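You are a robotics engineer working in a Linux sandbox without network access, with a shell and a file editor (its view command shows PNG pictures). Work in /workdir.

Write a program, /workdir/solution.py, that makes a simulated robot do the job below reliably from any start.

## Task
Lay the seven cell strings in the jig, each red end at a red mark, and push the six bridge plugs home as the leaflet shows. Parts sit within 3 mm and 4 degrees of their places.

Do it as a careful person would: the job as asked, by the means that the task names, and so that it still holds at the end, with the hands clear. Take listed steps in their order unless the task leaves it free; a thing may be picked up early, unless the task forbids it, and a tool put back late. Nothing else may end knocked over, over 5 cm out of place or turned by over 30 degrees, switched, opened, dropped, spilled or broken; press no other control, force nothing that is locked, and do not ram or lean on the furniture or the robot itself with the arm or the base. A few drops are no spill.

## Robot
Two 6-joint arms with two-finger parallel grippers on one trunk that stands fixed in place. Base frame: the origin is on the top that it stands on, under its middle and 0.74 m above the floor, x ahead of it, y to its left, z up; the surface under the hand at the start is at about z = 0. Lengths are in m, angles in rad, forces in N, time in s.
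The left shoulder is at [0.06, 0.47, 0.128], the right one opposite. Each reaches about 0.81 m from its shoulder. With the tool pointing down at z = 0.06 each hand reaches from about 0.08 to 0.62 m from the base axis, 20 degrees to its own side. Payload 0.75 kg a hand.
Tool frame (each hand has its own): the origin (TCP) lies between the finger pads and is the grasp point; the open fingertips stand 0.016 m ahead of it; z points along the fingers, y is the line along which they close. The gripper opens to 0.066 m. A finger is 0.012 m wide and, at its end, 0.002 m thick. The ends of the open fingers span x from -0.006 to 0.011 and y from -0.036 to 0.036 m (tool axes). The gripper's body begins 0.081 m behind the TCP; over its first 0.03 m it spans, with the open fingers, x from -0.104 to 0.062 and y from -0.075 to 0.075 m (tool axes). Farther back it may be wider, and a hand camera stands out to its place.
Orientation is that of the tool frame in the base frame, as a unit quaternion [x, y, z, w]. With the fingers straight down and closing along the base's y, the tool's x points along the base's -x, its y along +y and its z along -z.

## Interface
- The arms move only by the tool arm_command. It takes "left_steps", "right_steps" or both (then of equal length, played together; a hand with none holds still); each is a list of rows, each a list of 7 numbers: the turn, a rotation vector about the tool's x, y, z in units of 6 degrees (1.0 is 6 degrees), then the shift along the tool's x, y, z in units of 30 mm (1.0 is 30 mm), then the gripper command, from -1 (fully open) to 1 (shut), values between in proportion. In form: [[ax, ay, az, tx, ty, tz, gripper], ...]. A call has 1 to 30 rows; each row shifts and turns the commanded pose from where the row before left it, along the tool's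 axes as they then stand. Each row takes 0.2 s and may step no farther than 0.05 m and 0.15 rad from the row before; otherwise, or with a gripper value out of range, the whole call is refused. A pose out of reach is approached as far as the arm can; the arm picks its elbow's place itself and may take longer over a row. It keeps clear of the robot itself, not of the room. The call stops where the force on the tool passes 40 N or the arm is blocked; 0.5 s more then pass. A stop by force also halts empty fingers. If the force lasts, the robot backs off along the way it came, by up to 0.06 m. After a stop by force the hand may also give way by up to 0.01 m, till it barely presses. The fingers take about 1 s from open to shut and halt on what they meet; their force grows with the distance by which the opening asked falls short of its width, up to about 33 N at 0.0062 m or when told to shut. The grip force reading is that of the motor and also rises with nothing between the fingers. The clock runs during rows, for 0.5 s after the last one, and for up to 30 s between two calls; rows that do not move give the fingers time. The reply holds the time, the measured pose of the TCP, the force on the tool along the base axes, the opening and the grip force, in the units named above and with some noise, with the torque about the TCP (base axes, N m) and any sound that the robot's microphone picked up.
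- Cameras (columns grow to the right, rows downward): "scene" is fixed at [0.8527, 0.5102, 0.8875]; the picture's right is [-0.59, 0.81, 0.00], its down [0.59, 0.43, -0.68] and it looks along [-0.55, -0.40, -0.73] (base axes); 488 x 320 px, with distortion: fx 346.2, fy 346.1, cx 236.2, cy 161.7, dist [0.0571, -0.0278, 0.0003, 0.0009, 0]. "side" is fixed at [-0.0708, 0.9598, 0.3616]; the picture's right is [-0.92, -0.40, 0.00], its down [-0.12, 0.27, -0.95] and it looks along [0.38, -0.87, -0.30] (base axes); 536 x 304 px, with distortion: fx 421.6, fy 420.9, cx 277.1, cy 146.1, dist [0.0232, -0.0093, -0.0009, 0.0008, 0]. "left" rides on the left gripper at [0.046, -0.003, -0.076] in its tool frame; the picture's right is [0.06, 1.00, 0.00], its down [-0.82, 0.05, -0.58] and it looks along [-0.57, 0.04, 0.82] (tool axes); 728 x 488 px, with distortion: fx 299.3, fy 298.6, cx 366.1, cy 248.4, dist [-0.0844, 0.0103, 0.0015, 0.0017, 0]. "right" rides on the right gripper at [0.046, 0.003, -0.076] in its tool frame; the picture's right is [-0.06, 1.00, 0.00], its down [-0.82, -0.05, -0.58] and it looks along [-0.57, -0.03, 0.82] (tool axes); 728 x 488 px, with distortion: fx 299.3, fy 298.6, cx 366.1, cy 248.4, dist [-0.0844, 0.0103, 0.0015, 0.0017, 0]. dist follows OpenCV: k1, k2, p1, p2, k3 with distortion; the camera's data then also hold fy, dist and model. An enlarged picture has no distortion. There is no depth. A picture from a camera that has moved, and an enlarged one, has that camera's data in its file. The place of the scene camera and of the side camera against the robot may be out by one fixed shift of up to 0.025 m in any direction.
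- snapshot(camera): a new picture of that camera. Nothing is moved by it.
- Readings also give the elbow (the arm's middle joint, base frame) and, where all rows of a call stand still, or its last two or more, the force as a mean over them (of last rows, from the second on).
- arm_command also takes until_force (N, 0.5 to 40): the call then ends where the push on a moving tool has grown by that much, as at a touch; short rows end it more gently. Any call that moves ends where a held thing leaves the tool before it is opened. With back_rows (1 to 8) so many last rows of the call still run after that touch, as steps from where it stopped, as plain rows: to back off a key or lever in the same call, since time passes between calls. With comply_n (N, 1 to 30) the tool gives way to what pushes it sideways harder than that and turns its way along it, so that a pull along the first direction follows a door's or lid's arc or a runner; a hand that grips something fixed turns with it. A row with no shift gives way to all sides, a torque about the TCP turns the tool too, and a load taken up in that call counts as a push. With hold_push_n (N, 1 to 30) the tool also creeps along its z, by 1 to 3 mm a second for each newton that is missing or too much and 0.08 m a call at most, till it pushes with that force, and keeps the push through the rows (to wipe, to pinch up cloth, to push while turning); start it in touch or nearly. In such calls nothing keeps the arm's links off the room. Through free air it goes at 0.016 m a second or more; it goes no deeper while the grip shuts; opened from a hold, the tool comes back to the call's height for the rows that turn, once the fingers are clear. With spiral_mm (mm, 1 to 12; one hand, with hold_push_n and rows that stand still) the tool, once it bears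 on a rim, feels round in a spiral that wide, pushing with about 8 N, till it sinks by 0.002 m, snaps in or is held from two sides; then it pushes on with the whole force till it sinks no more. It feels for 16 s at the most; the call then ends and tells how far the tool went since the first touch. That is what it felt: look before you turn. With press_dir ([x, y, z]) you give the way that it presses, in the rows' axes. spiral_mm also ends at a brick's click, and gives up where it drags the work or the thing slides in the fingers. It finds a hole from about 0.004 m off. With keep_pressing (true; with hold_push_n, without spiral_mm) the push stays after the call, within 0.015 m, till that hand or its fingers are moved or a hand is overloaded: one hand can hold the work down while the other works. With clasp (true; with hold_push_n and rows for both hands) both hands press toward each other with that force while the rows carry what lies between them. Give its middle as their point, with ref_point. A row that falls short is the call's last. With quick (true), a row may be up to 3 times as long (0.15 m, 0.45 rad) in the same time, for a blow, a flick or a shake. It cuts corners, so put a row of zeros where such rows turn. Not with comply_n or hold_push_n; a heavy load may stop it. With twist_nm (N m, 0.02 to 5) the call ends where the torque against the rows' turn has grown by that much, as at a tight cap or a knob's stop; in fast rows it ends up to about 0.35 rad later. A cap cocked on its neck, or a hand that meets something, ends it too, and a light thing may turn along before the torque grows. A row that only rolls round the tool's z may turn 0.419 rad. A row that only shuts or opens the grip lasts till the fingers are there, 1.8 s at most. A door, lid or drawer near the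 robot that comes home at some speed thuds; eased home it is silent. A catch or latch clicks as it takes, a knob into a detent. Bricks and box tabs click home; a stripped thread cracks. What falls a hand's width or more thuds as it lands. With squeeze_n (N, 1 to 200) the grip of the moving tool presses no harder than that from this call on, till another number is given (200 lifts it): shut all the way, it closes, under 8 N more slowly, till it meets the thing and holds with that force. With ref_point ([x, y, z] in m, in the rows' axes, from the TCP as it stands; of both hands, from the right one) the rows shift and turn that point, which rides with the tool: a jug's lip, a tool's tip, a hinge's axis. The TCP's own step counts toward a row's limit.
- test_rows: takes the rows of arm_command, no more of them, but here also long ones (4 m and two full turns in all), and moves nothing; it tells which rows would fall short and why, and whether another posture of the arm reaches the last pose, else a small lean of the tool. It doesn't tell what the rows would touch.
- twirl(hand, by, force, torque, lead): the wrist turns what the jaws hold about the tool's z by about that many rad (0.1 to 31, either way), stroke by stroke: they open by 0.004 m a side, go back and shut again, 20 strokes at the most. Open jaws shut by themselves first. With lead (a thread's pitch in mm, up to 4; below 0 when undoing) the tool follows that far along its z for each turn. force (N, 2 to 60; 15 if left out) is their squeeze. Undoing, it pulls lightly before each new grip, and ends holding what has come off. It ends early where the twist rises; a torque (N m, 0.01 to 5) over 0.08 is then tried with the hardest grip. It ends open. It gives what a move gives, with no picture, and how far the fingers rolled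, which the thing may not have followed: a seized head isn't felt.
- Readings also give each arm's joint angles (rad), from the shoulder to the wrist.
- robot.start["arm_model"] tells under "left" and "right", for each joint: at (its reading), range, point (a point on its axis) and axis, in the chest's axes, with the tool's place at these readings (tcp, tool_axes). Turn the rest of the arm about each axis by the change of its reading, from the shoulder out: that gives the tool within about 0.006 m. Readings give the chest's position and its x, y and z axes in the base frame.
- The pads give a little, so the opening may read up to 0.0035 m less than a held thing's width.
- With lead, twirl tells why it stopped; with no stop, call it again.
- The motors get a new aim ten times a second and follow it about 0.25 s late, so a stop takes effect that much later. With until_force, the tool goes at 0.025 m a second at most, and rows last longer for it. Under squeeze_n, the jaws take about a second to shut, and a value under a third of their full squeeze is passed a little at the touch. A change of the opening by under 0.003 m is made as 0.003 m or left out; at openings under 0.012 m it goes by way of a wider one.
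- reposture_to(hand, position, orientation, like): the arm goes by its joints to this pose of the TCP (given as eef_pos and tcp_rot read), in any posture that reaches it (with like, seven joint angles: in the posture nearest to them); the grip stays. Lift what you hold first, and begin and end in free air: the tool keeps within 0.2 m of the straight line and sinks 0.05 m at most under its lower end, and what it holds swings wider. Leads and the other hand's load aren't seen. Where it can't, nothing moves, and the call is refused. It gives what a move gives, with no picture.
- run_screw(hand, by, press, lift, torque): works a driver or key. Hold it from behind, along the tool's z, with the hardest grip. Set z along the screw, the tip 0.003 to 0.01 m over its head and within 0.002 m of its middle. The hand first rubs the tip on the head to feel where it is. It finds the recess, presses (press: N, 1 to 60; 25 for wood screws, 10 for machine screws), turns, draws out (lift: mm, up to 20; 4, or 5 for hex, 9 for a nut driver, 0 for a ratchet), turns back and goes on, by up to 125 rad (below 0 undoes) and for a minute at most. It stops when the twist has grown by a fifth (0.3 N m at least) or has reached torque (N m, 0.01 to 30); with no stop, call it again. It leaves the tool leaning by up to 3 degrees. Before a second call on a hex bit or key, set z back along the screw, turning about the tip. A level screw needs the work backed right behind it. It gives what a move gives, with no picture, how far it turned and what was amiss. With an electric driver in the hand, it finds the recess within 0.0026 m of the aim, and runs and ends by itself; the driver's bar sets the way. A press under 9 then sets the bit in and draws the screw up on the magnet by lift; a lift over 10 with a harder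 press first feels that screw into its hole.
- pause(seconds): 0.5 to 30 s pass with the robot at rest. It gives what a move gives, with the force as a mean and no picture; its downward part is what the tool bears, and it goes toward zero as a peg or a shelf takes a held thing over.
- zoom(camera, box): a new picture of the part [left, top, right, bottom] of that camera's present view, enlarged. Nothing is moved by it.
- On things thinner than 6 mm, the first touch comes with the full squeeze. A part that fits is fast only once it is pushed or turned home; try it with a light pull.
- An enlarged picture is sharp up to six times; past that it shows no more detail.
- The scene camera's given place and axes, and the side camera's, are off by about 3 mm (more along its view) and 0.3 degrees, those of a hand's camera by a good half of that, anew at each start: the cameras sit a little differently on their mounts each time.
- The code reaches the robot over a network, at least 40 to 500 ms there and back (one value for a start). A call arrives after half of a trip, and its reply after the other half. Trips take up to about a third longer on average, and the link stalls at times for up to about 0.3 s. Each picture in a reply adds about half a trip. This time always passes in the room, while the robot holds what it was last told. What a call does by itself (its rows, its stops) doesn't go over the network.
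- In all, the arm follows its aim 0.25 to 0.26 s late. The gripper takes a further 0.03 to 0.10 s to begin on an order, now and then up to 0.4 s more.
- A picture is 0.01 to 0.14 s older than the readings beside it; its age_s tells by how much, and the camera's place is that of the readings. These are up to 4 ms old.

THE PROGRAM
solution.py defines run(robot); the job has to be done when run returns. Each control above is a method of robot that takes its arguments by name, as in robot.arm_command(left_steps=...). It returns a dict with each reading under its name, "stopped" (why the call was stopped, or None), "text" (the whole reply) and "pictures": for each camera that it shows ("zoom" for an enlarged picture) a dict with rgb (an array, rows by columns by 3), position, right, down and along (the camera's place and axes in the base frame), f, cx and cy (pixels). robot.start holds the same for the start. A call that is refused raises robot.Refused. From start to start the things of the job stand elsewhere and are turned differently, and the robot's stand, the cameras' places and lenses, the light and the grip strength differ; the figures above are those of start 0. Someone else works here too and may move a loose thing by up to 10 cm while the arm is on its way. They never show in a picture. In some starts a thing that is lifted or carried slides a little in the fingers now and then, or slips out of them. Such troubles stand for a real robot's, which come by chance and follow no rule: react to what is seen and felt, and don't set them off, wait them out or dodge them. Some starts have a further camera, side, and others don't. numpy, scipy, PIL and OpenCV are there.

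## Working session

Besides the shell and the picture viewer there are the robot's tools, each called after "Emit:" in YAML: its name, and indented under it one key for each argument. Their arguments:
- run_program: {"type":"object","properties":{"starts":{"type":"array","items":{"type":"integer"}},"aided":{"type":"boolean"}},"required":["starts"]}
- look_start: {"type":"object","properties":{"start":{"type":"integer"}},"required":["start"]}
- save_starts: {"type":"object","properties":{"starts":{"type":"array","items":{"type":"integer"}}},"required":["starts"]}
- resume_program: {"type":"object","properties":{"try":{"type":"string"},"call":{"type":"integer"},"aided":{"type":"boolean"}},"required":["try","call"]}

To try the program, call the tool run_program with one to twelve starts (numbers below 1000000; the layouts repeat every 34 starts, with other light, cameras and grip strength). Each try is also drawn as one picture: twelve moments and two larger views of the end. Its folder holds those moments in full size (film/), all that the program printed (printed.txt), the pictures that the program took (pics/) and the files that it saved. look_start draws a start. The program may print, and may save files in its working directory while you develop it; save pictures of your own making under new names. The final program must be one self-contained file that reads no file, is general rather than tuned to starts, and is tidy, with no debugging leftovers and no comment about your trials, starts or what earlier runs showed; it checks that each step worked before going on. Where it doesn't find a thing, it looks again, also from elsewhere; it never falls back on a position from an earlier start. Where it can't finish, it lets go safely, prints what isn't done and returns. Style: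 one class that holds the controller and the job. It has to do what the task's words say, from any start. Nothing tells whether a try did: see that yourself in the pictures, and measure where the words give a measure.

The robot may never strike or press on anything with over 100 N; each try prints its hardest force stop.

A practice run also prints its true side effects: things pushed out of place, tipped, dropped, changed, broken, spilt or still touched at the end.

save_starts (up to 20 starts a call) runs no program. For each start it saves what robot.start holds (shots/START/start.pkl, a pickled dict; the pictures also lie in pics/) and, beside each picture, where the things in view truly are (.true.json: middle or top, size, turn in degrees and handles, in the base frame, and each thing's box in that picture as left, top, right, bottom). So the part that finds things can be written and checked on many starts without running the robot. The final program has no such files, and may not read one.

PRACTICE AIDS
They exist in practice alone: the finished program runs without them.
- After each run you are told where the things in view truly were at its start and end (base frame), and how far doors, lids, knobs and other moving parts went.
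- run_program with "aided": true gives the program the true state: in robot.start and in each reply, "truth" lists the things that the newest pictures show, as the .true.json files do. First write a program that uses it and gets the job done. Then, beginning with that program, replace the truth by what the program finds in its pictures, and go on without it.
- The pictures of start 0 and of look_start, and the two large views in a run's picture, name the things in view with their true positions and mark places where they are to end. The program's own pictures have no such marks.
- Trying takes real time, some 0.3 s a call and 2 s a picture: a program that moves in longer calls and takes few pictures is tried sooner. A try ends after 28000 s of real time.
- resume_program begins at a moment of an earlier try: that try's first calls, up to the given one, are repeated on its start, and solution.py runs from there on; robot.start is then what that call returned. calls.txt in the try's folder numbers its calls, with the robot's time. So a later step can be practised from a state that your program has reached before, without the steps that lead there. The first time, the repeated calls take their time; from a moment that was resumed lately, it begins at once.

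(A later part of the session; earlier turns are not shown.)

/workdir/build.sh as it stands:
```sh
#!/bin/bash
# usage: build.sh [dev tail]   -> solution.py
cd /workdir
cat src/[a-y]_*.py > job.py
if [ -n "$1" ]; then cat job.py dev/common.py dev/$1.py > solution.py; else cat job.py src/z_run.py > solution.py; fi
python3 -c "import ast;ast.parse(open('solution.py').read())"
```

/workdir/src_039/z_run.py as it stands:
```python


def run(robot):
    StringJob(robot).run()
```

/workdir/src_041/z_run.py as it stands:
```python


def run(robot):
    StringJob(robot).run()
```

```bash
cd /workdir && ./build.sh && wc solution.py && grep -nE "open\(|np\.save|imwrite|pickle|truth|aided|TODO|DEBUG|trace|start ?[0-9]|trial|run [0-9]" solution.py; sed -n 1,420p solution.py
```

```text
 1738 11190 89601 solution.py
"""Lays seven cell strings in the jig and pushes the six bridge plugs home.

Everything is found with the hand cameras, by fitting edge models of the parts to the pictures. Views of the jig
also calibrate the arms. Grasps and paths are chosen against a box model of what has been seen.
"""
from itertools import product
from types import SimpleNamespace

import cv2
import numpy as np
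from scipy import ndimage
from scipy.optimize import least_squares
from scipy.spatial import ConvexHull
from scipy.spatial.transform import Rotation

MM = 0.001
DEG = np.pi / 180
X, Y, Z = np.eye(3)
NIL = np.zeros(3)
SIGNS = (1, -1)
inv = np.linalg.inv
norm = np.linalg.norm

# The arm: links, the six joints among the seven readings, the ranges that plans may use, and N m per rad.
UPPER_ARM = np.array([0.0595, 0, 0.3])
FOREARM = 0.3
HAND = 0.2
JOINTS = [0, 1, 3, 4, 5, 6]
JOINT_LOW = np.array([-2.6, -1.5, 0.5, -2.4, 0.35, -2.95])
JOINT_HIGH = np.array([2.6, 1.15, 2.95, 2.4, 2.1, 2.95])
STIFFNESS = np.array([45, 250, 225, 10, 37, 10])
OPEN = 0.066
TIP = np.array([0.0035, 0, 0.016])

# The jig. Its frame lies in the middle of the rails' top, x along the lanes.
RAIL_HEIGHT = 0.023
RAIL_X = 0.104
LANE_PITCH = 0.045
LANE_DEPTH = 0.005
PIN_Y = 0.0095
CUBE_X = 0.075

# The parts: how many there are, how wide they are where the fingers take them, and the plug's depths.
COUNT = {'string': 7, 'plug': 6}
WIDTH = {'string': 0.018, 'plug': 0.03}
PIN_LENGTH = 0.015
PLUG_HEIGHT = 0.024
LOOSE = 0.009
HOLDER_HEIGHT = 0.022
HOVER = 0.035


# ---------------------------------------------------------------- geometry

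def unit(v):
    return v / np.maximum(norm(v, axis=-1, keepdims=True), 1e-12)


def pose(shift=NIL, turn=NIL):
    """Pose matrices from shifts and rotation vectors."""
    shift, turn = np.broadcast_arrays(np.asarray(shift, float), np.asarray(turn, float))
    out = np.zeros(shift.shape[:-1] + (4, 4))
    out[..., :3, :3] = Rotation.from_rotvec(turn.reshape(-1, 3).copy()).as_matrix().reshape(shift.shape + (3,))
    out[..., :3, 3] = shift
    out[..., 3, 3] = 1
    return out


def spin(axis, angle):
    return pose(NIL, np.multiply.outer(angle, axis))


def twist(frame):
    """Shift and rotation vector of poses, as six numbers each."""
    turn = Rotation.from_matrix(frame[..., :3, :3].reshape(-1, 3, 3)).as_rotvec()
    return np.concatenate([frame[..., :3, 3], turn.reshape(frame.shape[:-2] + (3,))], -1)


def untwist(six):
    return pose(six[..., :3], six[..., 3:])


def apply(frame, points):
    return np.asarray(points) @ np.swapaxes(frame[..., :3, :3], -1, -2) + (
        frame[:3, 3] if frame.ndim == 2 else frame[..., None, :3, 3])


def spread(frame, sigma):
    """Covariance of a pose that is uncertain by sigma (shifts, turns) along the axes of the given frame."""
    carry = np.kron(np.eye(2), frame[:3, :3])
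    carry[:3, 3:] = np.cross(frame[:3, 3], frame[:3, :3].T).T
    return carry @ np.diag(np.square(sigma)) @ carry.T


def raised(frame, height):
    return pose(height * Z) @ frame


def heading(frame):
    return np.arctan2(frame[1, 0], frame[0, 0])


def downward(position, yaw=0.0, lean=0.0):
    """Tool pose with the fingers down and the camera looking along yaw; lean swings the fingers that way."""
    return pose(position, yaw * Z) @ spin(Y, np.pi - lean)


def links(shoulder, q):
    """Elbow positions and tool poses for joint angles q."""
    upper = spin(Z, q[..., 0]) @ spin(Y, q[..., 1])
    fore = upper @ spin(Y, q[..., 2])
    tool = fore @ spin(Z, q[..., 3]) @ spin(Y, q[..., 4]) @ spin(Z, q[..., 5])
    elbow = shoulder + upper[..., :3, :3] @ UPPER_ARM
    tool[..., :3, 3] = elbow + FOREARM * fore[..., :3, 2] + HAND * tool[..., :3, 2]
    return elbow, tool


def joints_for(shoulder, tool, least_bend=0.2):
    """Joint angles for tool poses. A wrist that is out of reach is drawn in level."""
    wrist = tool[..., :3, 3] - HAND * tool[..., :3, 2] - shoulder
    upper, offset = norm(UPPER_ARM), np.arctan2(UPPER_ARM[0], UPPER_ARM[2])
    longest = upper ** 2 + FOREARM ** 2 + 2 * upper * FOREARM * np.cos(least_bend - offset)
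    height = wrist[..., 2]
    radius = np.minimum(np.hypot(wrist[..., 0], wrist[..., 1]), np.sqrt(np.maximum(longest - height ** 2, 0)))
    bend = np.arccos(np.clip((radius ** 2 + height ** 2 - upper ** 2 - FOREARM ** 2) / (2 * upper * FOREARM), -1, 1))
    waist = np.arctan2(wrist[..., 1], wrist[..., 0])
    lift = np.arctan2(radius, height) - np.arctan2(FOREARM * np.sin(bend), upper + FOREARM * np.cos(bend)) - offset
    m = spin(Y, -(lift + bend + offset)) @ spin(Z, -waist) @ tool
    return np.stack([waist, lift, bend + offset, np.arctan2(m[..., 1, 2], m[..., 0, 2]),
                     np.arccos(m[..., 2, 2].clip(-1, 1)), np.arctan2(m[..., 2, 1], -m[..., 2, 0])], -1)


def grid(xs, ys, zs, radius=0.0):
    """Balls (x, y, z, radius) on a grid that is given in millimetres."""
    return np.array([[x, y, z, radius] for x, y, z in product(xs, ys, zs)]) * MM


def finger_points(width, margin=0.0):
    """Outline of each of the two wedge-shaped fingers in the tool frame."""
    depth = np.array([0, 3, 7, 12, 18, 26, 36, 50, 66, 90]) * MM
    back, front = -0.0013 - 0.33 * depth - margin, 0.0083 + 0.3 * depth + margin
    inner = np.full_like(depth, width / 2 - margin)
    outer = width / 2 + 0.0022 + np.minimum(0.41 * depth, 0.012 + 0.14 * depth) + margin
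    z = TIP[2] - depth + margin
    one = np.concatenate([np.c_[x, y, z] for x in (back, (back + front) / 2, front) for y in (inner, outer)])
    return [one * [1, side, 1] for side in SIGNS]


def box_faces(half):
    return np.c_[np.r_[np.eye(3), -np.eye(3)], -np.r_[half, half]]


# ---------------------------------------------------------------- edge models
# A row is one sample of an edge: point, tangent, outward direction, normals of the faces before and behind it,
# weights of the picture's channels (red, green, blue, yellowness) that rise outward, and the rounding radius.

ANY = np.zeros(4)
DARK = np.array([0, 0.5, 0.5, 0])
BLUE = np.array([1, 0, 0, 0])
GOLD = np.array([0, 0, 1, 0])
YELLOW = np.array([0, 0, 0, -1])


def line(a, b, count, out, colour, front=NIL, back=NIL, radius=0.0, inset=0.15):
    """Samples of a straight edge from a to b."""
    a, b = np.array(a, float), np.array(b, float)
    steps = np.linspace(inset, 1 - inset, count) if count > 1 else [0.5] * count
    return [np.r_[a + k * (b - a), unit(b - a), out, front, back, colour, radius] for k in steps]


def patch(centre, a, b, colour, counts):
    """Border of an upward rectangle with half sides a and b."""
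    return [row for u, v, count in ((a, b, counts[0]), (b, a, counts[1])) for s in SIGNS
            for row in line(centre + s * u - v, centre + s * u + v, count, unit(s * u), colour, Z, -Z, inset=0.2)]


def ring(centre, radius, colour, count=10):
    rays = spin(Z, np.arange(count) * 2 * np.pi / count)[:, :3, 0]
    return [np.r_[centre + radius * u, np.cross(Z, u), u, Z, -Z, colour, 0] for u in rays]


def outline(centre, half, radius, colour, counts, bottom=True):
    """Silhouette of a box with rounded edges; counts are the samples on an edge along each axis."""
    rows, axes, core = [], np.eye(3), np.array(half) - radius
    for i, s, t in product(range(3), SIGNS, SIGNS):
        n1, n2 = s * axes[i - 1], t * axes[i - 2]
        middle = centre + (n1 + n2) * core
        if bottom or (n1 + n2)[2] >= 0:
            for front, back in ((n1, n2), (n2, n1)):
                rows += line(middle - axes[i] * core, middle + axes[i] * core, counts[i], n1 + n2, colour, front,
                             back, radius, 0.12)
    return rows


def lane_y(lane):
    return (lane - 3) * LANE_PITCH


def red_side(lane):
    return 1 if lane % 2 else -1


def socket_centres():
    """Middles of the socket pairs, those of the far rail first."""
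    return [np.array([side * RAIL_X, lane_y(2 * k + 1 + side / 2), 0]) for side in SIGNS for k in range(3)]


def jig_edges():
    """The marks and the sockets' rings on the rails."""
    rows = []
    for side, lane in product(SIGNS, range(7)):
        rows += patch(np.array([side * RAIL_X, lane_y(lane), 0]), 0.009 * X, 0.006 * Y, DARK, (3, 4))
    for centre, side in product(socket_centres(), SIGNS):
        rows += ring(centre + side * PIN_Y * Y, 0.0045, GOLD)
    return np.array(rows)


def string_edges():
    """Frame: middle of the board's underside, x toward the red end."""
    rows = outline(0.0015 * Z, (0.085, 0.02, 0.0015), 0.001, -BLUE, (10, 7, 0))
    for cell in range(4):
        rows += patch(np.array([(cell - 1.5) * 0.0327, 0, 0.003]), 0.0155 * X, 0.0184 * Y, BLUE, (5, 4))
    for end in SIGNS:
        top = np.array([end * CUBE_X, 0, 0.021])
        rows += outline(top - 0.009 * Z, (0.0081, 0.009, 0.009), 0.002, ANY, (3, 3, 3), bottom=False)
        for (u, v), s in product([(Y, X), (X, Y)][:2 if end > 0 else 1], SIGNS):
            u, v = s * 0.0051 * u, 0.00127 * v
            rows += line(top + u - v, top + u + v, 1, unit(u), -DARK, Z, -Z)
            for t in SIGNS:
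                rows += line(top + 0.4 * u + t * v, top + u + t * v, 2, unit(t * v), -DARK, Z, -Z, inset=0.25)
    return np.array(rows)


def plug_edges():
    """Frame: middle of the body's underside, y from pin to pin, the pins along -z."""
    rows = outline(0.0119 * Z, (0.00583, 0.01476, 0.0118), 0.0018, YELLOW, (4, 11, 9))
    rows += patch(0.0239 * Z, 0.00097 * X, 0.00946 * Y, BLUE, (6, 1))
    for side in SIGNS:
        root, end, tip = (np.array([0, side * PIN_Y, -depth]) for depth in (0.001, 0.0125, 0.0141))
        rows += line(root, end, 5, NIL, ANY, radius=0.00195) + line(end, root, 5, NIL, ANY, radius=0.00195)
        for u in (X, Y):
            rows += line(tip - u * MM, tip + u * MM, 1, -Z, ANY, radius=0.0007)
    return np.array(rows)


def finger_edges(width):
    """Frame: the tool."""
    rows = []
    for side in SIGNS:
        m = np.array([1, side, 1])
        front, back = np.array([0.0083, width / 2, TIP[2]]), np.array([-0.0013, width / 2, TIP[2]])
        outer = front + 0.0022 * Y
        rows += line(front * m, back * m, 5, [0, -side, 0.3], DARK, inset=0.2)
        rows += line(back * m, (back + [-0.011, 0.003, -0.03]) * m, 10, [-0.3, -side, 0], DARK, inset=0.1)
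        rows += line(outer * m, (outer + [0.0062, 0.0124, -0.03]) * m, 10, [1, 0, 0.3], DARK, inset=0.1)
    return np.array(rows)


def leaflet_edges():
    """Frame: middle of the sheet's foot, z up the sheet."""
    corners = np.array([[0, -0.21, 0], [0, 0.21, 0], [0, 0.21, 0.297], [0, -0.21, 0.297]])
    return np.array([row for a, b, out in zip(corners, np.roll(corners, -1, 0), (-Z, Y, Z, -Y))
                     for row in line(a, b, 24, out, -BLUE, inset=0.03)])


EDGES = {'jig': jig_edges(), 'string': string_edges(), 'plug': plug_edges(), 'leaflet': leaflet_edges(),
         'holder': np.array(outline(0.012 * Z, (0.09, 0.04, 0.01), 0.0005, -BLUE, (20, 10, 3)))}

# The boxes that each kind of thing is made of: centre and half size, in millimetres.
BOXES = {kind: np.array(boxes) * MM for kind, boxes in {
    'jig': [[0, 0, -14, 118, 166, 10], [0, 0, -21.5, 137, 166, 1.5],
            [102, 0, -11.5, 16, 166, 11.5], [-102, 0, -11.5, 16, 166, 11.5]],
    'string': [[0, 0, 1.5, 85, 20, 1.5], [75, 0, 12, 8, 9, 9], [-75, 0, 12, 8, 9, 9]],
    'plug': [[0, 0, 12, 6, 15, 12], [0, 9.5, -7.5, 2, 2, 7.5], [0, -9.5, -7.5, 2, 2, 7.5]],
    'holder': [[0, 0, 11, 90, 40, 11]],
    'leaflet': [[30, 0, 148, 30, 210, 149], [90, 0, 128, 30, 210, 98], [148, 0, 105, 28, 210, 45]],
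}.items()}
LEAFLET_LEAN = 0.467

# The ways in which a plug can rest (lying, upright, on its side, on its top), with the height of its body's middle.
PLUG_RESTS = [(spin(Y, np.pi / 2), 0.006), (pose(), 0.034), (spin(X, np.pi / 2), 0.015), (spin(X, np.pi), 0.012)]
TWINS = {'string': pose()[None], 'plug': spin(Z, np.array([0, np.pi]))}
MARKS = np.array([[red_side(lane) * RAIL_X, lane_y(lane), 0] for lane in range(7)])

# The cells of the map of the table.
CELL = 0.005
CELLS = np.stack(np.meshgrid(np.arange(0, 0.9, CELL), np.arange(-0.8, 0.8, CELL), [0.0], indexing='ij'), -1)[:, :, 0]


def corners(kind, frame, margin=0.0):
    signs = np.array(list(product(SIGNS, repeat=3)))
    return np.concatenate([apply(frame, box[:3] + (box[3:] + margin) * signs) for box in BOXES[kind]])


def string_grasps():
    """Tool poses in the string's frame, each with a cost: at either cube, best with the camera along the string."""
    return [(downward([end * CUBE_X, 0, 0.007], np.pi * ((end > 0) != outward), lean * DEG) @ pose(-TIP),
             abs(lean) / 60 + 0.8 * outward)
            for end, outward, lean in product(SIGNS, (False, True), (0, 12, -12, 25, -25))]


def plug_grasps():
    """Tool poses in the plug's frame, each with a cost: across its width, best where the camera sees its tilt well."""
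    costs = {0: 0.15, 20: 0, 35: 0.15, 45: 0.7, 50: 1.6, -20: 0.8, -35: 0.3, -42: 0.2, -50: 0.2}
    costs.update({lean: 0.4 for lean in (70, 90, 110, 125, 140, -60, -90, -115)})
    out = []
    for lean, cost in costs.items():
        beyond = np.sign(lean) * min(0.0047 - 0.0048 * abs(np.cos(lean * DEG)), 0.003 * abs(np.sin(lean * DEG)))
        out += [(downward([beyond, 0, height], 0, lean * DEG) @ pose(-TIP), cost + 0.2 * (height > 0.012))
                for height in ((0.011, 0.015) if abs(lean) < 60 else (0.012,))]
    return out


GRASPS = {'string': string_grasps(), 'plug': plug_grasps()}

# Balls on the gripper's body (bar, camera, housing, wrist) and on the things that it carries.
HAND_BALLS = np.concatenate([
    grid((-22, 0, 22), range(-66, 67, 22), (-92, -110), 15),
    grid((36, 54), (-13, 13), (-80, -98), 12),
    grid(range(-94, -30, 20), (-13, 13), (-103, -122), 14),
    grid((0,), (0,), (-135, -165, -200), 45)])
CARRIED_BALLS = {
    'string': np.r_[grid(range(-84, 85, 12), (-19, 0, 19), (1,), 1), grid((-75, 75), (0,), (12,), 11)],
    'plug': np.r_[grid((-4, 4), (-13, 0, 13), (2, 12, 22), 2), grid((0,), (-9.5, 9.5), (-7, -13), 2)]}


def box_distance(points, frame, half):
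    beyond = abs((points - frame[:3, 3]) @ frame[:3, :3]) - half
    return norm(np.maximum(beyond, 0), axis=-1) + np.minimum(beyond.max(-1), 0)


def ball_clearance(centres, radii, boxes, most=0.03):
    """For each set of balls, the least gap to the boxes (frame, half size), as far as it is under most."""
    middle = centres.mean(1)
    extent = (norm(centres - middle[:, None], axis=2) + radii).max(1)
    gap = np.full(len(centres), most)
    for frame, half in boxes:
        near = np.flatnonzero(box_distance(middle, frame, half) - extent < gap)
        if len(near):
            gap[near] = np.minimum(gap[near], (box_distance(centres[near], frame, half) - radii).min(1))
    return gap


# ---------------------------------------------------------------- readings and pictures

def tool_pose(reply, name):
    return pose(reply[name + '_eef_pos'], Rotation.from_quat(reply[name + '_tcp_rot']).as_rotvec())


def camera_pose(picture):
    u, _, v = np.linalg.svd(np.stack([picture['right'], picture['down'], picture['along']], 1))
    out = pose(picture['position'])
    out[:3, :3] = u @ v
    return out


def project(view, points):
    """Pixels of points that are given in the camera's frame."""
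    depth = np.maximum(points[..., 2], 1e-4)
    x, y = (points[..., 0] / depth).clip(-2, 2), (points[..., 1] / depth).clip(-2, 2)
    k1, k2, p1, p2, k3 = view.dist
    r = x * x + y * y
    gain = 1 + r * (k1 + r * (k2 + r * k3))
    return np.stack([x * gain + 2 * p1 * x * y + p2 * (r + 2 * x * x),
                     y * gain + p1 * (r + 2 * y * y) + 2 * p2 * x * y], -1) * view.focal + view.centre


def cast(view, pixels, height):
    """Where the rays through pixels meet a level plane."""
    flat = ((np.asarray(pixels, float) - view.centre) / view.focal).reshape(-1, 1, 2)
    flat = cv2.undistortPointsIter(flat, np.eye(3), view.dist, None, None, (3, 30, 1e-9)).reshape(-1, 2)
    rays = np.c_[flat, np.ones(len(flat))] @ view.pose[:3, :3].T
    return view.pose[:3, 3] + rays * (height - view.pose[2, 3]) / np.minimum(rays[:, 2:], -1e-3)


def in_frame(view, points, border=5):
    pixels, size = project(view, points), np.array(view.image.shape[1::-1])
    return ((points[..., 2] > 0.02) & (norm(points[..., :2], axis=-1) < 1.7 * points[..., 2])
            & (pixels > border).all(-1) & (pixels < size - border).all(-1))


def hidden(points, solids):
    """Which points lie behind convex solids (frame, faces), all in the camera's frame."""
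    out = np.zeros(len(points), bool)
    ends = points - 0.0015 * unit(points)
    for frame, faces in solids:
        normals = faces[:, :3] @ frame[:3, :3].T
        slope = ends @ normals.T + 1e-15
        hit = (normals @ frame[:3, 3] - faces[:, 3]) / slope
        out |= np.where(slope < 0, hit, 0).max(1).clip(0) < np.where(slope > 0, hit, 1).min(1).clip(None, 1)
    return out


def sample(image, pixels):
    flat = pixels.reshape(len(pixels), -1, 2).astype(np.float32)
    return cv2.remap(image, flat, None, cv2.INTER_LINEAR).reshape(pixels.shape[:-1] + (-1,))


def contour(frame, edges):
    """Points of the edges as a camera at the origin sees them, and their outward normals."""
    points = apply(frame, edges[:, :3])
    out = unit(np.cross(edges[:, 3:6] @ frame[:3, :3].T, points))
    out *= np.where((out * (edges[:, 6:9] @ frame[:3, :3].T)).sum(1) < -1e-9, -1, 1)[:, None]
    return points + out * edges[:, 19:], out


def visible(view, frame, model, solids):
    """The edge samples of a model that neither the solids nor the model's own boxes hide."""
    edges, solids = model.edges, solids + [(frame @ pose(box[:3]), box_faces(box[3:])) for box in model.boxes]
    eye = inv(frame)[:3, 3] - edges[:, :3]
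    edges = edges[((edges[:, 9:12] * eye).sum(1) >= 0) & ((edges[:, 12:15] * eye).sum(1) <= 0)
                  & (abs((edges[:, 3:6] * unit(eye)).sum(1)) < 0.97)]
    edges = edges[in_frame(view, contour(frame, edges)[0])]
    return edges[~hidden(contour(frame, edges)[0], solids)]


def edge_pixels(view, frame, edges):
    """Points of the edges, their pixels, and the outward directions across them in the picture."""
    points, out = contour(frame, edges)
    pixels = project(view, points)
```

```bash
cd /workdir && sed -n 420,860p solution.py
```

```text
    pixels = project(view, points)
    along = unit(project(view, points + 1e-4 * edges[:, 3:6] @ frame[:3, :3].T) - pixels)
    across = np.c_[along[:, 1], -along[:, 0]]
    across *= np.sign((across * (project(view, points + 1e-4 * out) - pixels)).sum(1))[:, None]
    return points, pixels, across


def edge_strength(gradient, colour):
    """The rise of the weighted channels; with no weights, any change, of hue more than of brightness."""
    change = 1.3 * gradient[..., :3] - 0.9 * gradient[..., :3].mean(-1, keepdims=True)
    return np.where(colour.any(-1), (gradient * colour).sum(-1), norm(change, axis=-1))


def find_edges(view, pixels, across, colour, reach):
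    """Distance to the strongest matching edge across each sample, and whether there is one."""
    steps = np.arange(-reach - 2, reach + 2.1, 0.5)
    beside = np.array([-1.5, 0, 1.5])[:, None] * np.c_[-across[:, 1], across[:, 0]][:, None, None]
    profile = sample(view.image, (pixels[:, None] + steps[:, None] * across[:, None])[:, :, None] + beside).mean(2)
    strength = edge_strength(2 * ndimage.gaussian_filter1d(profile, 2.0, axis=1, order=1), colour[:, None])
    best = strength[:, 4:-4].argmax(1) + 4
    a, b, c = (strength[np.arange(len(best)), best + k] for k in (-1, 0, 1))
    offset = steps[best] + 0.25 * np.clip((a - c) / np.minimum(a - 2 * b + c, -1e-6), -2, 2)
    return offset, (b > 2.5) & (b >= a) & (b >= c)


def best_shift(view, frame, edges, reach):
    """The shift of the whole model in the picture, up to reach pixels, that meets most edges, and its score."""
    step = max(2, int(np.ceil(reach / 12)))
    if step not in view.smoothed:
        view.smoothed[step] = cv2.GaussianBlur(view.image, (0, 0), 0.7 * step)
    smooth = view.smoothed[step]
    _, pixels, across = edge_pixels(view, frame, edges)
    shifts = step * np.mgrid[-12:13, -12:13].reshape(2, -1).T
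    shifts = shifts[norm(shifts, axis=1) <= reach]
    at, half = pixels[:, None] + shifts, 0.5 * step * across[:, None]
    strength = edge_strength(sample(smooth, at + half) - sample(smooth, at - half), edges[:, None, 15:19])
    score = np.tanh(strength / 12).sum(0) / (len(edges) + 10)
    return shifts[score.argmax()], score.max()


def fit_edges(view, frame, model, solids, covariance, search=0.0):
    """Refines a model's pose in the camera's frame; search is how far off (m) it may be across the picture.

    Gives the pose, the share and the number of the visible samples that match, and what the picture alone
    tells about the pose as an information matrix.
    """
    result = SimpleNamespace(frame=frame, share=0.0, count=0, seen=0, information=np.zeros((6, 6)))
    prior, precision, scale = frame, inv(covariance), (view.focal[0] / 300) ** 0.7
    for k, reach in enumerate(scale * np.array([5, 4, 3, 2, 1.5, 1.5])):
        if k in (0, 1, 4):
            seen = visible(view, frame, model, solids)
            if len(seen) < 12:
                return result
        points, pixels, across = edge_pixels(view, frame, seen)
        shift = np.zeros(2)
        if search and k == 0:
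            shift = best_shift(view, frame, seen, search * view.focal[0] / points[:, 2].mean())[0]
        offset, found = find_edges(view, pixels + shift, across, seen[:, 15:19], reach)
        offset += across @ shift
        slope = ((project(view, points[:, None] + 1e-5 * frame[:3, :3].T) - pixels[:, None]) * across[:, None]).sum(2)
        jacobian = np.c_[slope, np.cross(seen[:, :3], slope)] / 1e-5
        strayed, miss = twist(inv(prior) @ frame), offset - across @ shift
        for _ in range(4):
            weight = found / (1 + (3 * miss / reach) ** 2) / (0.7 * scale) ** 2
            information = jacobian.T @ (jacobian * weight[:, None])
            step = np.linalg.solve(information + precision, jacobian.T @ (weight * offset) - precision @ strayed)
            miss = offset - jacobian @ step
        frame = frame @ untwist(step)
    good = found & (abs(miss) < 0.8 * scale)
    return SimpleNamespace(frame=frame, share=good.mean(), count=good.sum(), seen=len(seen), information=information)


def colours(pixels):
    """Which pixels are red, yellow, teal (the table) and white, and how blue each is."""
    r, g, b, yellowness = np.moveaxis(pixels, -1, 0)
    total = r + g + b + 30
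    return SimpleNamespace(
        red=((r - np.maximum(g, b)) / total > 0.1) & (g < 1.35 * b + 8), yellow=yellowness > 55,
        teal=((g - r) / total > 0.055) & ((b - g) / total < 0.04), blue=(b - g) / total,
        white=(abs(g - r) / total < 0.04) & (abs(b - g) / total < 0.06) & (total > 280))


def patch_middles(mask):
    """The innermost pixels of the patches of a mask and their distances from the border, the widest first."""
    depth = ndimage.gaussian_filter(ndimage.distance_transform_edt(
        ndimage.binary_fill_holes(ndimage.binary_closing(mask))), 1.5)
    rows, columns = np.nonzero((depth == ndimage.maximum_filter(depth, 9)) & (depth > 1.2))
    order = np.argsort(-depth[rows, columns])
    return np.c_[columns, rows][order].astype(float), depth[rows, columns][order]


class StringJob:
    """Controller of the two arms, and the job."""

    def __init__(self, robot):
        self.robot = robot
        self.reply = robot.start
        self.left, self.right = self.arms = [self.new_arm(name) for name in ('left', 'right')]
        self.things = []
        self.jig = None
        self.sightings = []
        self.failures = []
        self.snaps = 0
        self.set_goals()
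        self.teal, self.white = np.zeros((2,) + CELLS.shape[:2], bool)
        self.wall = self.right.shoulder[1] - 0.1
        self.read(robot.start)
        for arm in self.arms:
            arm.aim = arm.q.copy()

    # ------------------------------------------------------------ moving

    def new_arm(self, name):
        """An arm's state. Joint angles are signed so that both arms have the same kinematics.

        q is what the motors read and aim what they were told; offset turns q into the true angles. bias is the sag
        that has been learnt at the present place, and jig is where the arm has last seen the jig from there.
        """
        picture, side = self.robot.start['pictures'][name], 1 if name == 'left' else -1
        return SimpleNamespace(
            name=name, side=side, shoulder=np.array([0.06, side * 0.47, 0.128]),
            sign=np.array([-side, 1, 1, -side, 1, -side]), offset=np.zeros(6), bias=np.zeros(6), short=np.zeros(6),
            mount=inv(tool_pose(self.robot.start, name)) @ camera_pose(picture), lens=self.new_view(picture),
            opening=OPEN, held=None, grip=None, jig=None)

    def other(self, arm):
        return self.left if arm is self.right else self.right

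    def read(self, reply):
        """Takes in a reply. The tool's pose is read more finely than the joints, so it refines them."""
        self.reply = reply
        self.snaps += 'snap' in reply['text']
        for arm in self.arms:
            coarse = np.array(reply[arm.name + '_joint angles'])[JOINTS] * arm.sign
            fine = joints_for(arm.shoulder, tool_pose(reply, arm.name))
            arm.q, arm.read_mount = fine if abs(fine - coarse).max() < 0.03 else coarse, None
            arm.width = reply[arm.name + '_grip_width']
            if arm.held and arm.width < 0.004:
                arm.held.pose, arm.held.lost = self.where(arm.held), True
                arm.held = None

    @staticmethod
    def tool(arm):
        """The true pose of the tool."""
        return links(arm.shoulder, arm.q + arm.offset)[1]

    def play_rows(self, arm, steps, **options):
        """Sends steps (shift and turn in the tool's axes) with the arm's present opening."""
        rows = np.c_[steps[:, 3:] / (6 * DEG), steps[:, :3] / 0.03, np.full(len(steps), 1 - 2 * arm.opening / OPEN)]
        self.read(self.robot.arm_command(**{arm.name + '_steps': rows.tolist()}, **options))
        return self.reply

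    def send(self, arm, aims):
        """Plays joint aims, with rows put in where they lie far apart. Tells whether the arm came to their end."""
        aims = np.vstack([arm.aim, aims])
        parts = np.ceil(self.lengths(arm, aims) / 0.039).astype(int)
        aims = np.vstack([np.linspace(a, b, count + 1)[1:] for a, b, count in zip(aims, aims[1:], parts)])
        for first in range(0, len(aims), 30):
            frames = links(arm.shoulder, np.vstack([arm.aim, aims[first:first + 30]]))[1]
            stopped = self.play_rows(arm, twist(inv(frames[:-1]) @ frames[1:]))['stopped']
            arm.aim = aims[first:first + 30][-1].copy()
            sag, friction = self.play(arm, arm.q)
            if stopped or (abs(arm.aim - arm.q - sag) - friction).max() > 0.04:
                self.resync(arm)
                return False
        return True

    @staticmethod
    def torques(arm, q, point, force):
        """What the joints must give, at true angles q, for a point of the tool to push straight down."""
        heights = links(arm.shoulder, q[..., None, :] + 1e-6 * np.eye(7, 6, -1))[1][..., 2, :] @ np.r_[point, 1]
        return force * (heights[..., :1] - heights[..., 1:]) / 1e-6

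    def wipe(self, arm, point, force, way):
        """Bears down with a point of the tool, which is in touch, and keeps that up along a level way."""
        start = self.tool(arm)
        path = self.timed(arm, self.straight(arm, start, pose(way) @ start), 0.005)
        sag, friction = self.play(arm, path - arm.offset)
        aims = path - arm.offset + sag + self.torques(arm, path, point, force) / STIFFNESS
        self.send(arm, np.vstack([aims[:1], aims[:1], aims + friction * np.sign(np.gradient(path, axis=0))]))
        self.resync(arm)

    def press(self, arm, point, forces, floor=0.0):
        """Pushes straight down with a point of the tool, force by force, till it is at a floor or something snaps.

        Each joint's aim leads by the torque that the force asks of it, so that no side load comes of the push.
        Tells whether there was a snap.
        """
        start, lead, snaps = self.tool(arm), arm.aim - arm.q, self.snaps
        for force in forces:
            height = apply(self.tool(arm), point)[2]
            if height < floor:
                break
            q = joints_for(arm.shoulder, raised(start, height - apply(start, point)[2]))
            torque, q = self.torques(arm, q, point, force), q - arm.offset
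            sag, friction = self.play(arm, q)
            share = np.tanh(abs(torque) / 0.5)
            aim = q + torque / STIFFNESS + (1 - share) * lead + share * (sag + np.sign(torque) * friction)
            frames = links(arm.shoulder, np.linspace(arm.aim, aim, 4)[[0, 1, 2, 3, 3]])[1]
            arm.aim = aim
            if self.play_rows(arm, twist(inv(frames[:-1]) @ frames[1:]))['stopped'] or self.snaps > snaps:
                break
        self.resync(arm)
        return self.snaps > snaps

    @staticmethod
    def lengths(arm, path):
        """The length of each step of a joint path in metres, with turns counted in."""
        frames = links(arm.shoulder, path)[1]
        steps = twist(inv(frames[:-1]) @ frames[1:])
        return np.max([norm(steps[:, :3], axis=1), 0.28 * norm(steps[:, 3:], axis=1),
                       0.2 * abs(np.diff(path, axis=0)).max(1)], 0) + 1e-9

    def timed(self, arm, path, pace):
        """Spaces a joint path into rows of about pace metres that start and end gently."""
        length = np.r_[0, np.cumsum(self.lengths(arm, path))]
        count = int(length[-1] / pace) + 3
        speed = np.minimum(np.minimum(np.arange(count), np.arange(count)[::-1]) + 0.5, 2)
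        at = np.cumsum(speed) / speed.sum() * length[-1]
        return np.stack([np.interp(at, length, path[:, j]) for j in range(6)], 1)

    def resync(self, arm):
        """Gives the arm an absolute aim where it stands; rows only ever shift the aim."""
        aim = arm.q + self.play(arm, arm.q)[0]
        frame = links(arm.shoulder, aim)[1]
        try:
            self.read(self.robot.reposture_to(
                hand=arm.name, position=frame[:3, 3].tolist(), like=np.insert(aim * arm.sign, 2, 0).tolist(),
                orientation=Rotation.from_matrix(frame[:3, :3]).as_quat().tolist()))
            arm.aim = aim
        except self.robot.Refused:
            arm.aim = arm.q.copy()

    @staticmethod
    def play(arm, q):
        """By how much the aim has to lead each joint against its sag, and by how much more against its friction."""
        radius = norm(UPPER_ARM) * np.sin(q[..., 1:2] + 0.2) + FOREARM * np.sin(q[..., 1:2] + q[..., 2:3])
        shoulder = np.eye(6)[1] * radius
        return (arm.bias + np.array([0, 0, -10, 0, 1, 0]) * 0.001 - 0.039 * shoulder,
                np.array([5.3, 1, 7, 2.5, 2.5, 5.5]) * 0.001 + 0.027 * shoulder)

    def travel(self, arm, legs, pace=0.03):
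        """Runs along legs of true joint angles."""
        arm.bias, arm.jig = 0.5 * arm.bias, None
        path = np.vstack([self.timed(arm, leg - arm.offset, pace) for leg in legs])
        sag, friction = self.play(arm, path)
        return self.send(arm, path + sag + friction * np.tanh(np.diff(path, axis=0, prepend=arm.q[None]) / 0.003))

    def straight(self, arm, start, goal, count=12):
        """True joint angles along the straight line between two tool poses."""
        frames = start @ untwist(np.outer(np.linspace(0, 1, count), twist(inv(start) @ goal)))
        return np.unwrap(joints_for(arm.shoulder, frames), axis=0)

    def glide(self, arm, goal, pace=0.008, least=0.002):
        """A slow, straight move in which each joint's aim leads by that joint's play.

        Joints that would turn by less than least are left alone. What the others fall short by is learnt.
        """
        path = self.timed(arm, self.straight(arm, self.tool(arm), goal) - arm.offset, pace)
        way = path[-1] - arm.q
        moving = abs(way) > least
        sag, friction = self.play(arm, path[-1])
        aims = np.where(moving, path + sag + np.sign(way) * friction, arm.aim)
        if not self.send(arm, np.vstack([aims, aims[-1]])):
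            return False
        arm.short = moving * (path[-1] - arm.q)
        return True

    def shift(self, arm, way, pace=0.008):
        return self.glide(arm, pose(way) @ self.tool(arm), pace)

    def settle(self, arm, goal, tolerance=0.0008, tries=5, points=TIP):
        """Brings the tool to a pose in free air, if it can till the given points of it are within the tolerance."""
        def miss():
            way = apply(goal, points) - apply(self.tool(arm), points)
            return norm(way.reshape(-1, 3) * [1, 1, 0.5], axis=1).max()

        for _ in range(tries):
            if miss() < tolerance:
                break
            if not self.glide(arm, goal, least=np.array([1, 1.2, 1.5, 3, 3, 3]) * 0.001):
                return False
            arm.bias = (arm.bias + 0.55 * arm.short).clip(-0.02, 0.02)
        if miss() > 0.004:
            arm.bias *= 0
            self.resync(arm)
        return miss() < 0.004

    def set_opening(self, arm, opening):
        arm.opening = opening
        return self.send(arm, np.tile(arm.aim, (3, 1)))

    # ------------------------------------------------------------ seeing

    @staticmethod
    def new_view(picture):
        rgb = picture['rgb'].astype(np.float32)
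        r, g, b = cv2.split(rgb)
        yellowness = 300 * (np.minimum(r, 1.2 * g) - b) / (r + g + b + 30)
        return SimpleNamespace(image=np.dstack([rgb, yellowness]), dist=np.array(picture.get('dist', np.zeros(5))),
                               focal=np.array([picture['f'], picture.get('fy', picture['f'])]),
                               centre=np.array([picture['cx'], picture['cy']]), smoothed={})

    def look(self, arm, around=None):
        """A picture from the hand's camera; enlarged to take in the points around, if they are given.

        The camera's given place has an error of its own, so it only tells how the arm has crept since it stopped.
        """
        if around is None:
            picture = self.robot.snapshot(camera=arm.name)['pictures'][arm.name]
        else:
            size = np.array(arm.lens.image.shape[1::-1])
            pixels = project(arm.lens, apply(inv(self.tool(arm) @ arm.mount), around))
            half = size / 2 * np.clip((np.ptp(pixels, axis=0) / size).max(), 1 / 6, 0.95)
            middle = np.clip((pixels.min(0) + pixels.max(0)) / 2, half, size - half)
            box = np.r_[middle - half, middle + half].astype(int).tolist()
            picture = self.robot.zoom(camera=arm.name, box=box)['pictures']['zoom']
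        if arm.read_mount is None:
            arm.read_mount = inv(links(arm.shoulder, arm.q)[1]) @ camera_pose(picture)
        else:
            arm.q = joints_for(arm.shoulder, camera_pose(picture) @ inv(arm.read_mount))
        view = self.new_view(picture)
        view.arm, view.q, view.pose = arm, arm.q, self.tool(arm) @ arm.mount
        view.fingers = [(inv(arm.mount), ConvexHull(p).equations) for p in finger_points(arm.width, 0.001)]
        return view

    def solids(self, view, subject=None):
        """What can hide an edge of the subject in a view, apart from itself, in the camera's frame."""
        found = list(view.fingers)
        for thing in self.things:
            if thing is not subject and not thing.lost:
                frame = inv(view.pose) @ self.where(thing)
                found += [(frame @ pose(box[:3]), box_faces(box[3:] + 0.0005)) for box in BOXES[thing.kind]]
        return found

    def model(self, thing, guess):
        """A thing's edges and the boxes by which it hides them; what an upright plug stands in hides its pins."""
        boxes = list(BOXES[thing.kind] - np.repeat([0, 0.0008], 3))
        if thing.kind == 'plug' and guess[2, 2] > 0.9 and not self.in_hand(thing):
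            boxes.append(np.array([0, 0, -0.0102, 0.02, 0.03, 0.01]))
        return SimpleNamespace(edges=EDGES[thing.kind], boxes=boxes)

    def in_hand(self, thing):
        return any(arm.held is thing for arm in self.arms)

    def where(self, thing):
        for arm in self.arms:
            if arm.held is thing:
                return self.tool(arm) @ arm.grip
        return thing.pose

    def fit(self, view, thing, guess, sigma, search=0.0, doubt=1.0):
        """Fits a thing from a guess that is uncertain by sigma along the base's axes; doubt scales the camera's."""
        frame = inv(view.pose) @ guess
        upright = inv(guess) @ pose(guess[:3, 3])
        covariance = spread(upright, sigma) + spread(inv(frame), doubt * np.repeat([0.002, 0.005], 3))
        result = fit_edges(view, frame, self.model(thing, guess), self.solids(view, thing), covariance, search)
        result.pose, result.worth = view.pose @ result.frame, result.count - 1.5 * (result.seen - result.count)
        return result

    # ------------------------------------------------------------ calibrating

    def find_fingertips(self, arm):
        """Corrects the camera's place on the hand by where it sees the open fingers."""
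        view = self.look(arm)
        covariance = np.diag(np.repeat([0.003, 0.0005], 3) ** 2)
        fingers = SimpleNamespace(edges=finger_edges(arm.width), boxes=[])
        result = fit_edges(view, inv(arm.mount), fingers, [], covariance, 0.006)
        if result.share > 0.6:
            arm.mount = inv(result.frame)
        return result.share > 0.6

    def find_jig(self, view):
        """Looks for the pattern of the red marks among the red patches of a view."""
        pixels = patch_middles(colours(view.image).red)[0][:30]
        if len(pixels) < 4:
            return None
        spots = cast(view, pixels, RAIL_HEIGHT)
        jig, best = self.jig or SimpleNamespace(kind='jig'), None
        for a, b, lane in product(spots, spots, range(5)):
            way = b - a
            if abs(way[1] - 2 * LANE_PITCH) > 0.02 or abs(way[0]) > 0.04:
                continue
            guess = pose(a, np.arctan2(-way[0], way[1]) * Z) @ pose(-MARKS[lane])
            gaps = norm(apply(guess, MARKS)[:, None] - spots, axis=2)
            near = gaps.min(1) < 0.04
            if near.sum() < 4:
                continue
            frame, matched = inv(view.pose) @ guess, pixels[gaps.argmin(1)[near]]
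            nudge = least_squares(lambda x: np.r_[
                (project(view, apply(untwist(x) @ frame, MARKS[near])) - matched).ravel(), x[:3] / 0.02, x[3:] / 0.06],
                np.zeros(6), loss='soft_l1', x_scale=0.01).x
            result = self.fit(view, jig, view.pose @ untwist(nudge) @ frame, np.repeat([0.01, 0.05], 3))
            if result.worth > (best.worth if best else 60):
                best = result
        return best

    def calibrate(self, view, result):
        """Adds a sighting of the jig, and solves all sightings for the joints' offsets and the jig's place."""
        def jig_pose(x):
            return pose([x[12], x[13], RAIL_HEIGHT + x[15]], x[14] * Z)

        def misses(x):
            out = [x[:12] / 0.04, x[15:] / 0.002]
            for arm, offset in zip(self.arms, x[:12].reshape(2, 6)):
                own = [s for s in self.sightings if s.arm is arm]
                if own:
                    cameras = links(arm.shoulder, np.array([s.q for s in own]) + offset)[1] @ arm.mount
                    seen = cameras @ np.array([s.frame for s in own])
                    out += [s.weight @ miss for s, miss in zip(own, twist(inv(jig_pose(x)) @ seen))]
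            return np.concatenate(out)

        covariance = inv(result.information + 100 * np.eye(6))
        covariance += spread(inv(result.frame), np.repeat([0.0006, 0.0015], 3))
        self.sightings.append(SimpleNamespace(arm=view.arm, q=view.q, frame=result.frame,
                                              weight=np.linalg.cholesky(inv(covariance)).T))
        start = np.r_[self.left.offset, self.right.offset, self.jig.pose[:2, 3], heading(self.jig.pose), 0]
        x = least_squares(misses, start, loss='soft_l1', f_scale=2, x_scale=0.01, max_nfev=15).x
        self.left.offset, self.right.offset = x[:6], x[6:12]
        self.jig.pose = jig_pose(x)

    def circle_jig(self, arm):
        """Views the jig from several sides and calibrates the arm by what it sees. Gives the views."""
        views = []
        for x, y, z, yaw, lean in ((-0.13, 0.12, 0.09, 0, 0), (-0.08, 0.15, 0.13, -45, 20), (0, 0.24, 0.12, -90, 0),
                                   (0.01, 0.1, 0.14, -155, 0), (-0.12, 0.05, 0.12, 20, -15)):
            tool = downward(apply(self.jig.pose, [x, arm.side * y, z]), arm.side * yaw * DEG, lean * DEG)
            tools = pose(np.outer(np.arange(5), [0.015, -arm.side * 0.02, 0])) @ tool
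            if any(self.go(arm, tool) for tool in tools[self.roomy(arm, tools)]):
                view = self.look(arm)
                result = self.fit(view, self.jig, self.jig.pose, np.full(6, 1e-4), 0.015, 4)
                if result.share > 0.6:
                    self.calibrate(view, result)
                    views.append(view)
        return views

    def learn_arm(self, arm):
        """Finds the jig with an arm and calibrates the arm, anew from elsewhere if need be. Gives the views."""
        self.park(self.other(arm))
        for x, y, z in ((0.19, 0.05, 0.2), (0.25, 0.1, 0.25), (0.16, 0.12, 0.17), (0.28, 0.0, 0.2)):
            self.go(arm, downward([x, arm.side * y, z]))
```

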